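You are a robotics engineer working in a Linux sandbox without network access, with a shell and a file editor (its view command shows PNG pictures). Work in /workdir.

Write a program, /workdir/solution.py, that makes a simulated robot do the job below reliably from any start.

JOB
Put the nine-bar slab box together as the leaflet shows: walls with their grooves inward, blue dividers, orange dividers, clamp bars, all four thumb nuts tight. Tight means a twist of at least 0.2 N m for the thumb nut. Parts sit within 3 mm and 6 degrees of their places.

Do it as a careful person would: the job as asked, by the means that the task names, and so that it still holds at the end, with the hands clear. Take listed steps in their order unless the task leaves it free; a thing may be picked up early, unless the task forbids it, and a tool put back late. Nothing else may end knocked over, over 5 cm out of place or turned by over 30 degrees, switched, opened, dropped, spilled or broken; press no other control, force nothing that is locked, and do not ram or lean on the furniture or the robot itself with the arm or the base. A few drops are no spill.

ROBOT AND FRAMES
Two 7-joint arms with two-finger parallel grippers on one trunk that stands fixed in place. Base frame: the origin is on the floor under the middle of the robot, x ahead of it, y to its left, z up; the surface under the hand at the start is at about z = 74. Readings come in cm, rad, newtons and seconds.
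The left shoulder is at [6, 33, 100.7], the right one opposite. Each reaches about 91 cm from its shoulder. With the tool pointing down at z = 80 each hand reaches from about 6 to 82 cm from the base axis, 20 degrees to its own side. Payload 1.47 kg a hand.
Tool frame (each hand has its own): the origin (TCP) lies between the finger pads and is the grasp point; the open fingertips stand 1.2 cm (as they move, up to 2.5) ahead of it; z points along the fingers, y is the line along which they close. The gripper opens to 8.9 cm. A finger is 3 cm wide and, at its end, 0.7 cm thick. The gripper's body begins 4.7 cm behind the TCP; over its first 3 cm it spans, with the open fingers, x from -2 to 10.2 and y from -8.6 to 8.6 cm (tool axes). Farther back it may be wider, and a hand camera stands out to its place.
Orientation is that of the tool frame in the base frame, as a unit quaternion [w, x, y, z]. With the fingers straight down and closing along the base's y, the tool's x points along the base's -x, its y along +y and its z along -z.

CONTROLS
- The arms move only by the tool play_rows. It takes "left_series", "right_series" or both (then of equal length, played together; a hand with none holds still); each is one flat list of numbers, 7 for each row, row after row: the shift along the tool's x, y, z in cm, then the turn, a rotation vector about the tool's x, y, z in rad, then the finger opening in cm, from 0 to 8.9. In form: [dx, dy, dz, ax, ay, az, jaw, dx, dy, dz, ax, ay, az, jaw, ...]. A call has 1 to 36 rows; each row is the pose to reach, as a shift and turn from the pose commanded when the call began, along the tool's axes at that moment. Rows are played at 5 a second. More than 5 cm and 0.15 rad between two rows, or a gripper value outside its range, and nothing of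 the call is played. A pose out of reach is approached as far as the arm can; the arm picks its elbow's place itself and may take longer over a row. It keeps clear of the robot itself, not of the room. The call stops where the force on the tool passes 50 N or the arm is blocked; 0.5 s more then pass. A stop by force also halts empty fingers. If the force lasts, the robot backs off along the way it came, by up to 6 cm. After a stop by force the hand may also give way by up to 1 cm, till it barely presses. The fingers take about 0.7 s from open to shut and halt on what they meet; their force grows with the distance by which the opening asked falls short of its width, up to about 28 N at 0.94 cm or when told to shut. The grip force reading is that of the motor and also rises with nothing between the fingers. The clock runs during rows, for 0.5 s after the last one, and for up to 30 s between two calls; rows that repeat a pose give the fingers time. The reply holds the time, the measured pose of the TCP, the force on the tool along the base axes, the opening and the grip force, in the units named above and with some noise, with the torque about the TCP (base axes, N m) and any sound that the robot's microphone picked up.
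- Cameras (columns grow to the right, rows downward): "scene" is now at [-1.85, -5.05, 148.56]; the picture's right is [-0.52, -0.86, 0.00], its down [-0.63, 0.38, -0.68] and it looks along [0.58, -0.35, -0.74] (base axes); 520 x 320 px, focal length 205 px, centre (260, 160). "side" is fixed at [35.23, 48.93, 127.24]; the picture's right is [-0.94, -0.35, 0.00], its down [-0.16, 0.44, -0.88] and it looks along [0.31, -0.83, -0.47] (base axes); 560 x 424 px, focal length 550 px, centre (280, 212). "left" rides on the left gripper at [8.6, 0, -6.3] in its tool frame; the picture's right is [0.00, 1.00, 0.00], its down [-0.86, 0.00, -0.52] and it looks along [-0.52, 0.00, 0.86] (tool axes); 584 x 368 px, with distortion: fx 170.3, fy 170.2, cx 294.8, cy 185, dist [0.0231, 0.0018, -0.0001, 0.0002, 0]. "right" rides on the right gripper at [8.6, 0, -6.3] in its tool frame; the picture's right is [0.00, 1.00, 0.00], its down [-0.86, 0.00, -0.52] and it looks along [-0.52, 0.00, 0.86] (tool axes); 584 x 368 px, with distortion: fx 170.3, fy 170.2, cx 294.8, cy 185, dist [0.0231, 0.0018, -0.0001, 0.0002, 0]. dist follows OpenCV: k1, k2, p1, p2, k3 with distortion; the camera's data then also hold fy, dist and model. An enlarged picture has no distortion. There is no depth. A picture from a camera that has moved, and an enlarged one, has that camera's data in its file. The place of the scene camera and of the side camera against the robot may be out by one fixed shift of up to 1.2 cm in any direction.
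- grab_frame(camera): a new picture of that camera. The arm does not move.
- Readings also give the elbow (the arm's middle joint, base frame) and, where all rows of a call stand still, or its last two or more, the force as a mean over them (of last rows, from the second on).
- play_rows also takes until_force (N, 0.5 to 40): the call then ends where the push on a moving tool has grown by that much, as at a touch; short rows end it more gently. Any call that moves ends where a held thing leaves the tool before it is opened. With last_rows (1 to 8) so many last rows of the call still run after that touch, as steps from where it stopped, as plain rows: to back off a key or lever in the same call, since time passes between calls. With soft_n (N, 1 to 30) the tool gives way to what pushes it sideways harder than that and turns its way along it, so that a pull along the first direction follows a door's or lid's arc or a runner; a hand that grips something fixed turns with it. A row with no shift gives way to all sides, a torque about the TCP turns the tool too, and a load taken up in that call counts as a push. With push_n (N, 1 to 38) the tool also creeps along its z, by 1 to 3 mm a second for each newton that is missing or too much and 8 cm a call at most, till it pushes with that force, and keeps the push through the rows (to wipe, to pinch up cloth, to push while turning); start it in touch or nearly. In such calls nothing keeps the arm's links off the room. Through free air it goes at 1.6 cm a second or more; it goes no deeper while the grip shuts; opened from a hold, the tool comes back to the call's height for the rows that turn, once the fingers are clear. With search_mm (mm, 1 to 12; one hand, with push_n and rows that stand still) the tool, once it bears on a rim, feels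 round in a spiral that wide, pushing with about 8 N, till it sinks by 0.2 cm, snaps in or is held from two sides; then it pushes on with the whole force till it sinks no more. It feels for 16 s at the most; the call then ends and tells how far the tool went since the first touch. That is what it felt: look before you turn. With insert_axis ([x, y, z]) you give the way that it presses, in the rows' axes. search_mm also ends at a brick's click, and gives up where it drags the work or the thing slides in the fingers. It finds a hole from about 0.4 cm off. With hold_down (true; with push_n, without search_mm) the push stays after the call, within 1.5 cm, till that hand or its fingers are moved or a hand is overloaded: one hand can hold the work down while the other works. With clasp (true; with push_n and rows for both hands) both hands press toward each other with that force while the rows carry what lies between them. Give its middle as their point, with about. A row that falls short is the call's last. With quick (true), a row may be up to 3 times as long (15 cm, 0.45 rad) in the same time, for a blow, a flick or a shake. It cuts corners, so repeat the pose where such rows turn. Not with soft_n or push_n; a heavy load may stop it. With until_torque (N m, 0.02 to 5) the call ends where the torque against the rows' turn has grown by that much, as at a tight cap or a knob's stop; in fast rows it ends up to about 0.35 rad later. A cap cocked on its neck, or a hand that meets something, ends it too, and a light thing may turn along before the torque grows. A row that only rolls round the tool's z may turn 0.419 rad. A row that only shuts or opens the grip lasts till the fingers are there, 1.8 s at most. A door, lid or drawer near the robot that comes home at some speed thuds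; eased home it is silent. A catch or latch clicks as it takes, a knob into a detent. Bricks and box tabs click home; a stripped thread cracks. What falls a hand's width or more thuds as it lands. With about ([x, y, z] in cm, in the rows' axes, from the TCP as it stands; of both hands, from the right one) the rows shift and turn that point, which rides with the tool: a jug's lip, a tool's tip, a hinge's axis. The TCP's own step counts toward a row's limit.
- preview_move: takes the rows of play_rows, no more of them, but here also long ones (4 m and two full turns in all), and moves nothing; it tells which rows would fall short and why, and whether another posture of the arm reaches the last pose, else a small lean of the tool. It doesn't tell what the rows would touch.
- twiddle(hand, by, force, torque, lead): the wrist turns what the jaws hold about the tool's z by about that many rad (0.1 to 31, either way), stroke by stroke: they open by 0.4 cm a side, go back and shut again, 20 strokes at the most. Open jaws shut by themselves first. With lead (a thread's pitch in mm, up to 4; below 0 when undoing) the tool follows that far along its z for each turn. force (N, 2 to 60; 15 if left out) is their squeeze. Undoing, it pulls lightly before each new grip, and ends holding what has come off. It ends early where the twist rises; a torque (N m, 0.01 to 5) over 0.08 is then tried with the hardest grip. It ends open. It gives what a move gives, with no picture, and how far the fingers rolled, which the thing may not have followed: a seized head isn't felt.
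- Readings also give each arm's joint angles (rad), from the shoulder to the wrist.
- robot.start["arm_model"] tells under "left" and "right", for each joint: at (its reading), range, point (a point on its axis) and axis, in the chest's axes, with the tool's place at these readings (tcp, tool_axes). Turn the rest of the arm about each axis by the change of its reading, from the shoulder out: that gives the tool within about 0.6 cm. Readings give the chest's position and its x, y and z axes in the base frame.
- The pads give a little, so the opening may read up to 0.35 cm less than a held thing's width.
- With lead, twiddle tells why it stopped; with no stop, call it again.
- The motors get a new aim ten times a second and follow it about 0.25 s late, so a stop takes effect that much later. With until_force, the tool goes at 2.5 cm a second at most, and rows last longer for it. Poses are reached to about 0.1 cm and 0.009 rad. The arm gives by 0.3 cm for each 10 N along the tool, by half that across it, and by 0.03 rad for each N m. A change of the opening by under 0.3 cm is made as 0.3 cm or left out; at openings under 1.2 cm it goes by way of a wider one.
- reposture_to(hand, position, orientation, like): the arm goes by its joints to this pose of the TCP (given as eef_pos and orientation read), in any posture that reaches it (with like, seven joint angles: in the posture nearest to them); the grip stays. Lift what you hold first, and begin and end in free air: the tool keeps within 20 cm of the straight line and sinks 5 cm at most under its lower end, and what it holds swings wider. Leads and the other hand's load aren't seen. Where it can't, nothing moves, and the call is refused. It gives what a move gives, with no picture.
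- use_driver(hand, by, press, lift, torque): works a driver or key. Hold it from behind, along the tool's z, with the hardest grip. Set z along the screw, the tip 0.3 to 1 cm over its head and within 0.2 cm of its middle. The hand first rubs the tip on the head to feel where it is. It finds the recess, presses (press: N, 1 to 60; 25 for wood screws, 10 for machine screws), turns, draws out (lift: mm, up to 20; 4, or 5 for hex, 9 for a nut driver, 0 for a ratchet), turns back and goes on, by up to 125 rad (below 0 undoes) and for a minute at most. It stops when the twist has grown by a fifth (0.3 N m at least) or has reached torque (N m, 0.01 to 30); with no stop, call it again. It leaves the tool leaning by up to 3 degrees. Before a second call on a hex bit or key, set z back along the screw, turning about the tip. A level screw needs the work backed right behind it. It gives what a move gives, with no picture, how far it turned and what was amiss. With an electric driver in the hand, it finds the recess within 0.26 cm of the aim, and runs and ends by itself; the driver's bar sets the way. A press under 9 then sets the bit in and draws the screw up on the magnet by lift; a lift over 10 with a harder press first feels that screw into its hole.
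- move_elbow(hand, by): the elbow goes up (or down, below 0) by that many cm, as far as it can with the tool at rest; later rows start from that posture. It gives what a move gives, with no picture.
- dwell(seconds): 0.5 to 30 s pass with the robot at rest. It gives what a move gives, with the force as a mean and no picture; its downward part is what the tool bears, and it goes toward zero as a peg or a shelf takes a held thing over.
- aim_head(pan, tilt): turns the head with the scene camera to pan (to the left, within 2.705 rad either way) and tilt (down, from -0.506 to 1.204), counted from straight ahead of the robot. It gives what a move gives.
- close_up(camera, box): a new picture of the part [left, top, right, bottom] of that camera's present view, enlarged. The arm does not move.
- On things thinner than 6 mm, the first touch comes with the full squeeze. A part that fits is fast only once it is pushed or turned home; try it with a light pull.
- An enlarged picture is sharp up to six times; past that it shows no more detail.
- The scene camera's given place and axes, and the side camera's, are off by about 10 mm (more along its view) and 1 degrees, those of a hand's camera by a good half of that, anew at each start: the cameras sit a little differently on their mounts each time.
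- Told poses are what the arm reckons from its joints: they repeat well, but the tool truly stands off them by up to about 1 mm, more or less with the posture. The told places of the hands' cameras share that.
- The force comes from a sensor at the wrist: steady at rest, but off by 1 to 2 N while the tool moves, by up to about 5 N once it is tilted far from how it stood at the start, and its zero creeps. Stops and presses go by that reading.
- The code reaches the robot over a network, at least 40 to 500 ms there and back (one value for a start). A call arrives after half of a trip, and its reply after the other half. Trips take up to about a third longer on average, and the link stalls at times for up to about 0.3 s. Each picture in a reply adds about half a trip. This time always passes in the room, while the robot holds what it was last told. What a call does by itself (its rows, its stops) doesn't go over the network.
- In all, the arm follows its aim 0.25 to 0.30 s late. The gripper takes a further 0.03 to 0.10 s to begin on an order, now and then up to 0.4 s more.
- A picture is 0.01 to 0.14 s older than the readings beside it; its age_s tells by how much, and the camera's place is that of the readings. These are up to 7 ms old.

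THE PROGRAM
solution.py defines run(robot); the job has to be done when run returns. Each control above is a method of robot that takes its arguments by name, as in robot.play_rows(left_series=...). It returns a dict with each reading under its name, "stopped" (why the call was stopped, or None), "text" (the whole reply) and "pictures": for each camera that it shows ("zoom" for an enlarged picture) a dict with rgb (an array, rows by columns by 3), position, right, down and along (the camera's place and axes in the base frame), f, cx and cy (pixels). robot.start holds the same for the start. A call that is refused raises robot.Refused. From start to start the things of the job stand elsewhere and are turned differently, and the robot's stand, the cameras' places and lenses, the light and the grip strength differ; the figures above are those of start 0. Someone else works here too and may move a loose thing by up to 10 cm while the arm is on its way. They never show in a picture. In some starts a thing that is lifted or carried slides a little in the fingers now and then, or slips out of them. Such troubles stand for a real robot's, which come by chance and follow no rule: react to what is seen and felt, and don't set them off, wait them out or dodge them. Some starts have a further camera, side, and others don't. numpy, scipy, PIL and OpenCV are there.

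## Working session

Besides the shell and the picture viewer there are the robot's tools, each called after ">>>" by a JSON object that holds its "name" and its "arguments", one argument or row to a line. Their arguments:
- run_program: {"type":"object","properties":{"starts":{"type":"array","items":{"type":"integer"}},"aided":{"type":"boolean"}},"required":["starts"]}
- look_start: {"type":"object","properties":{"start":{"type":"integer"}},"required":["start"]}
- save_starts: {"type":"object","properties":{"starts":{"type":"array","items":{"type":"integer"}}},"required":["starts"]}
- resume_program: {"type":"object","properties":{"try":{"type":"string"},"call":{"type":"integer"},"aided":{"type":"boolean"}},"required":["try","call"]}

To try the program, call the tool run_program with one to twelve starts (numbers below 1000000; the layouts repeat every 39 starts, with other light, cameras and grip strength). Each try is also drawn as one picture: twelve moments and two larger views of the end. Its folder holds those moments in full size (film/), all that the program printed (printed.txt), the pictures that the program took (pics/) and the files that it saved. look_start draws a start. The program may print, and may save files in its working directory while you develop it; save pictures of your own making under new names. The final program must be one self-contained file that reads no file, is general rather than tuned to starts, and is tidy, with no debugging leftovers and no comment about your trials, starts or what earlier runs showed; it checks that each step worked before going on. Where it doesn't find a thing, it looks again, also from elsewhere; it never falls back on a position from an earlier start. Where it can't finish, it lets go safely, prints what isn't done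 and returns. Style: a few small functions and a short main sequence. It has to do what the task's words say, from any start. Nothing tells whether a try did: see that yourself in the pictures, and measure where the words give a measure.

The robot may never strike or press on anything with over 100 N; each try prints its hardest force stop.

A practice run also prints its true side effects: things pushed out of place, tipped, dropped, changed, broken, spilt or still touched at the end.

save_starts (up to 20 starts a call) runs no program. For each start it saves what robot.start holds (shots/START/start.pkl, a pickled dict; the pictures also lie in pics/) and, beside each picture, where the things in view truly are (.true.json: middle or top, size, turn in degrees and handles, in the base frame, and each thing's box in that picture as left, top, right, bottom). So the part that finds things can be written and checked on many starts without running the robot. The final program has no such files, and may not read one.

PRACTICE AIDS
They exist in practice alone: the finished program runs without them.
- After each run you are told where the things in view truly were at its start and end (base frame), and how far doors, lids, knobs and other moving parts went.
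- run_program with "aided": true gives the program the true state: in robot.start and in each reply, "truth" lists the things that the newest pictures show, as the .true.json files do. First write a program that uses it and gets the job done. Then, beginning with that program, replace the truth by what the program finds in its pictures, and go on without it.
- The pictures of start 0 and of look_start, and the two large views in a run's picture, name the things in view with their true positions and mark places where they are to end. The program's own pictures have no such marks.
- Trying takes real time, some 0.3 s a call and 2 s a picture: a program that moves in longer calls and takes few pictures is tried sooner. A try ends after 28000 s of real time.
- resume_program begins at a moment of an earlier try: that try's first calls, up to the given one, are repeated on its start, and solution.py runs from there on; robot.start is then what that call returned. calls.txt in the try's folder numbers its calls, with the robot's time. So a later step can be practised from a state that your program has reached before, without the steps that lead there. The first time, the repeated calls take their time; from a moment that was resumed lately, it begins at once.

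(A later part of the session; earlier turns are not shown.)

View /workdir/pics/sheet_054_start138_40.png

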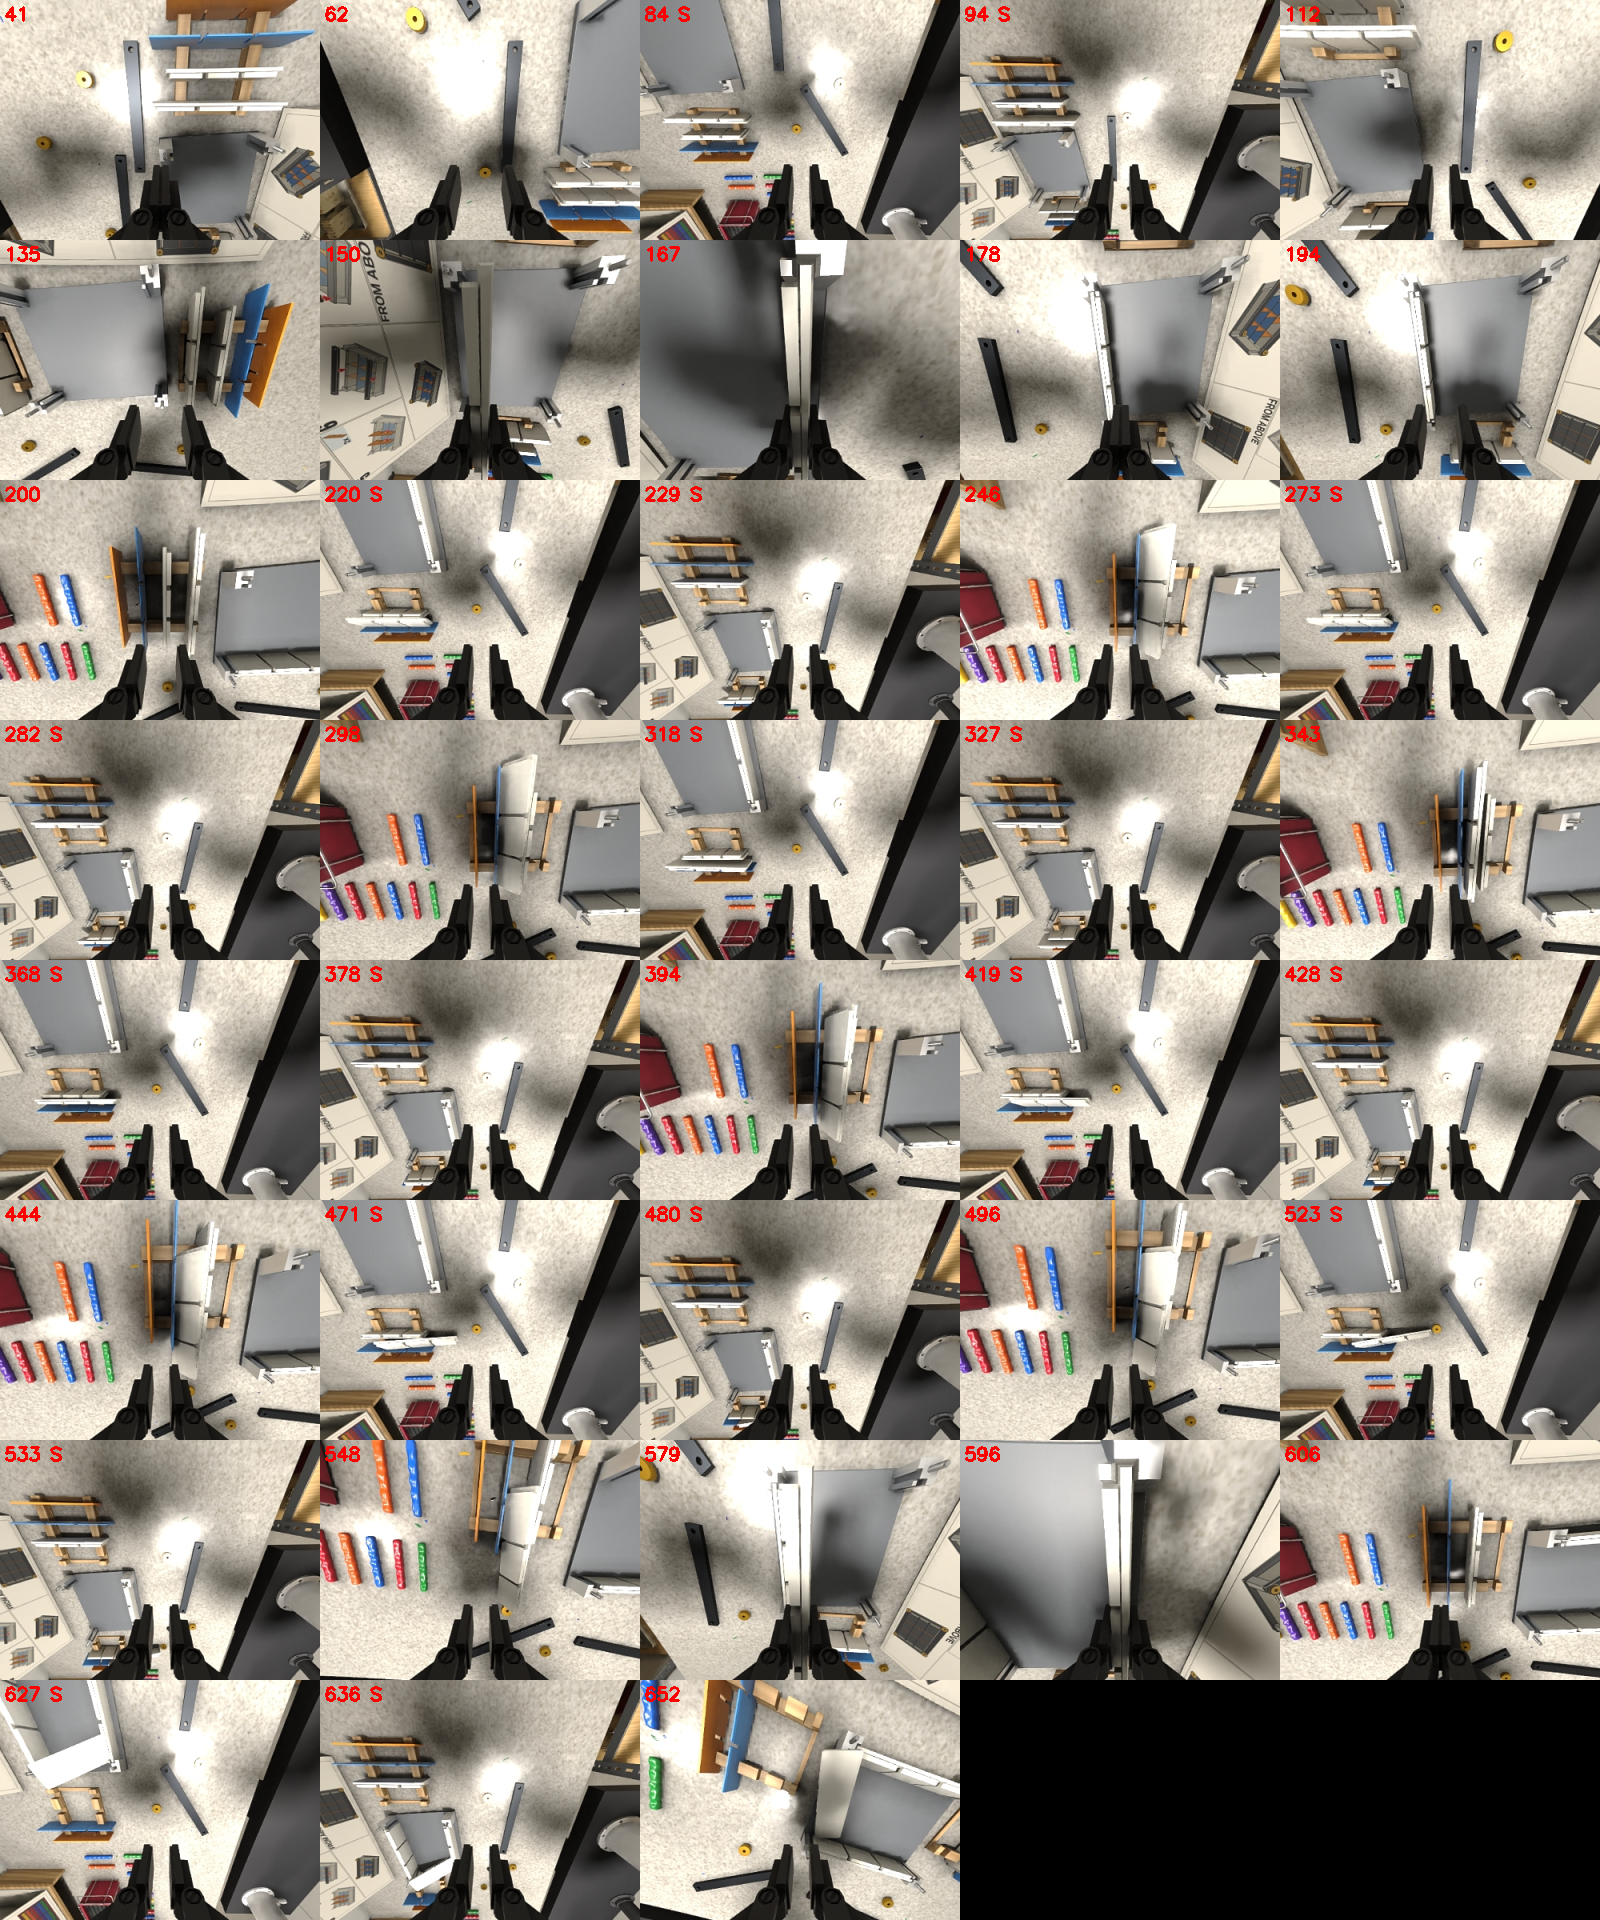

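View /workdir/pics/events_054.png

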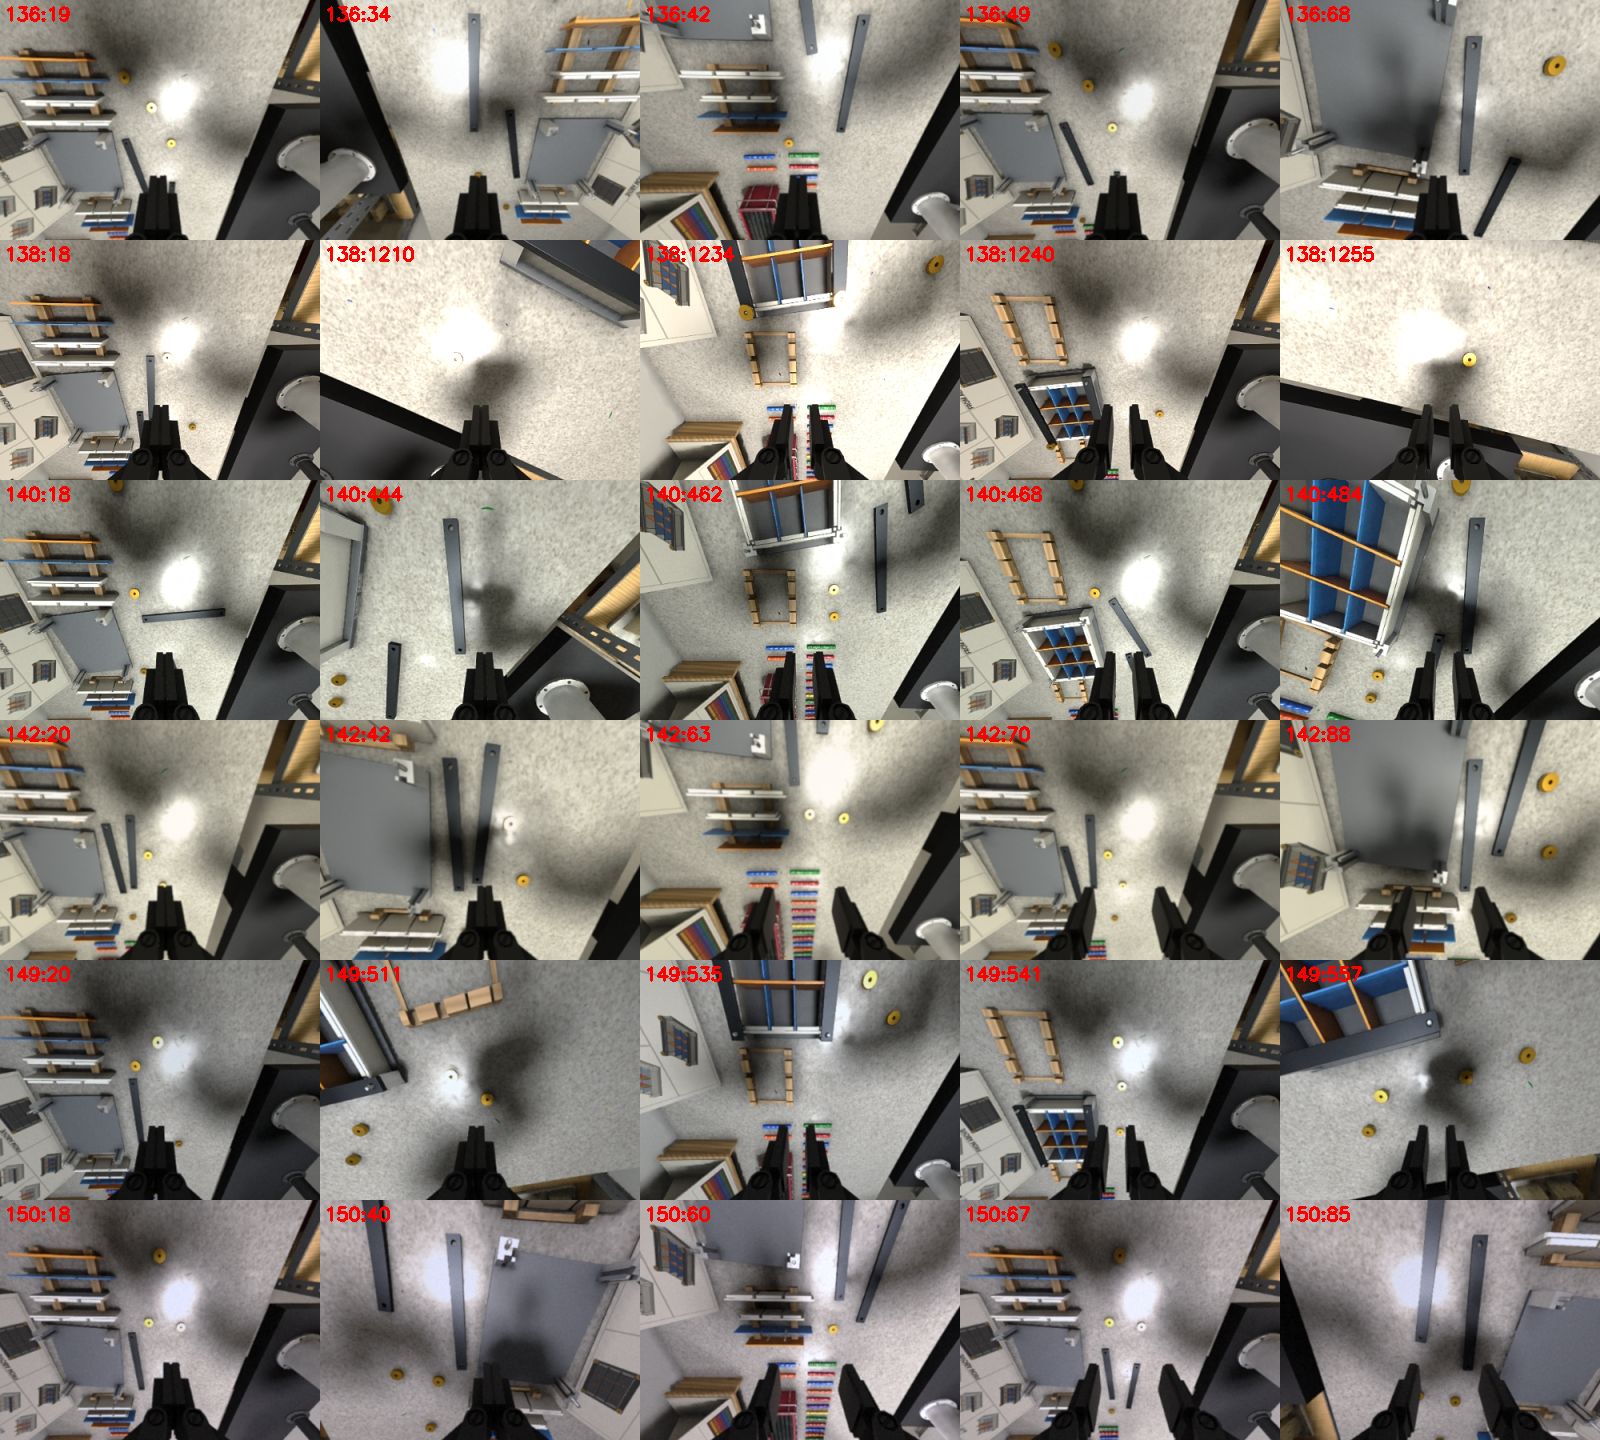

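```bash
cd /workdir && md5sum solution.py dev/sol.py dev/sol_054.py && python3 -c "import ast;ast.parse(open('solution.py').read());print('parses')" && wc -l solution.py && grep -nE "open\(|truth|pickle|imwrite|np\.load|imread" solution.py
```

```text
709ed104851ceb734c4e3d86b0f7f188  solution.py
709ed104851ceb734c4e3d86b0f7f188  dev/sol.py
709ed104851ceb734c4e3d86b0f7f188  dev/sol_054.py
parses
993 solution.py
```

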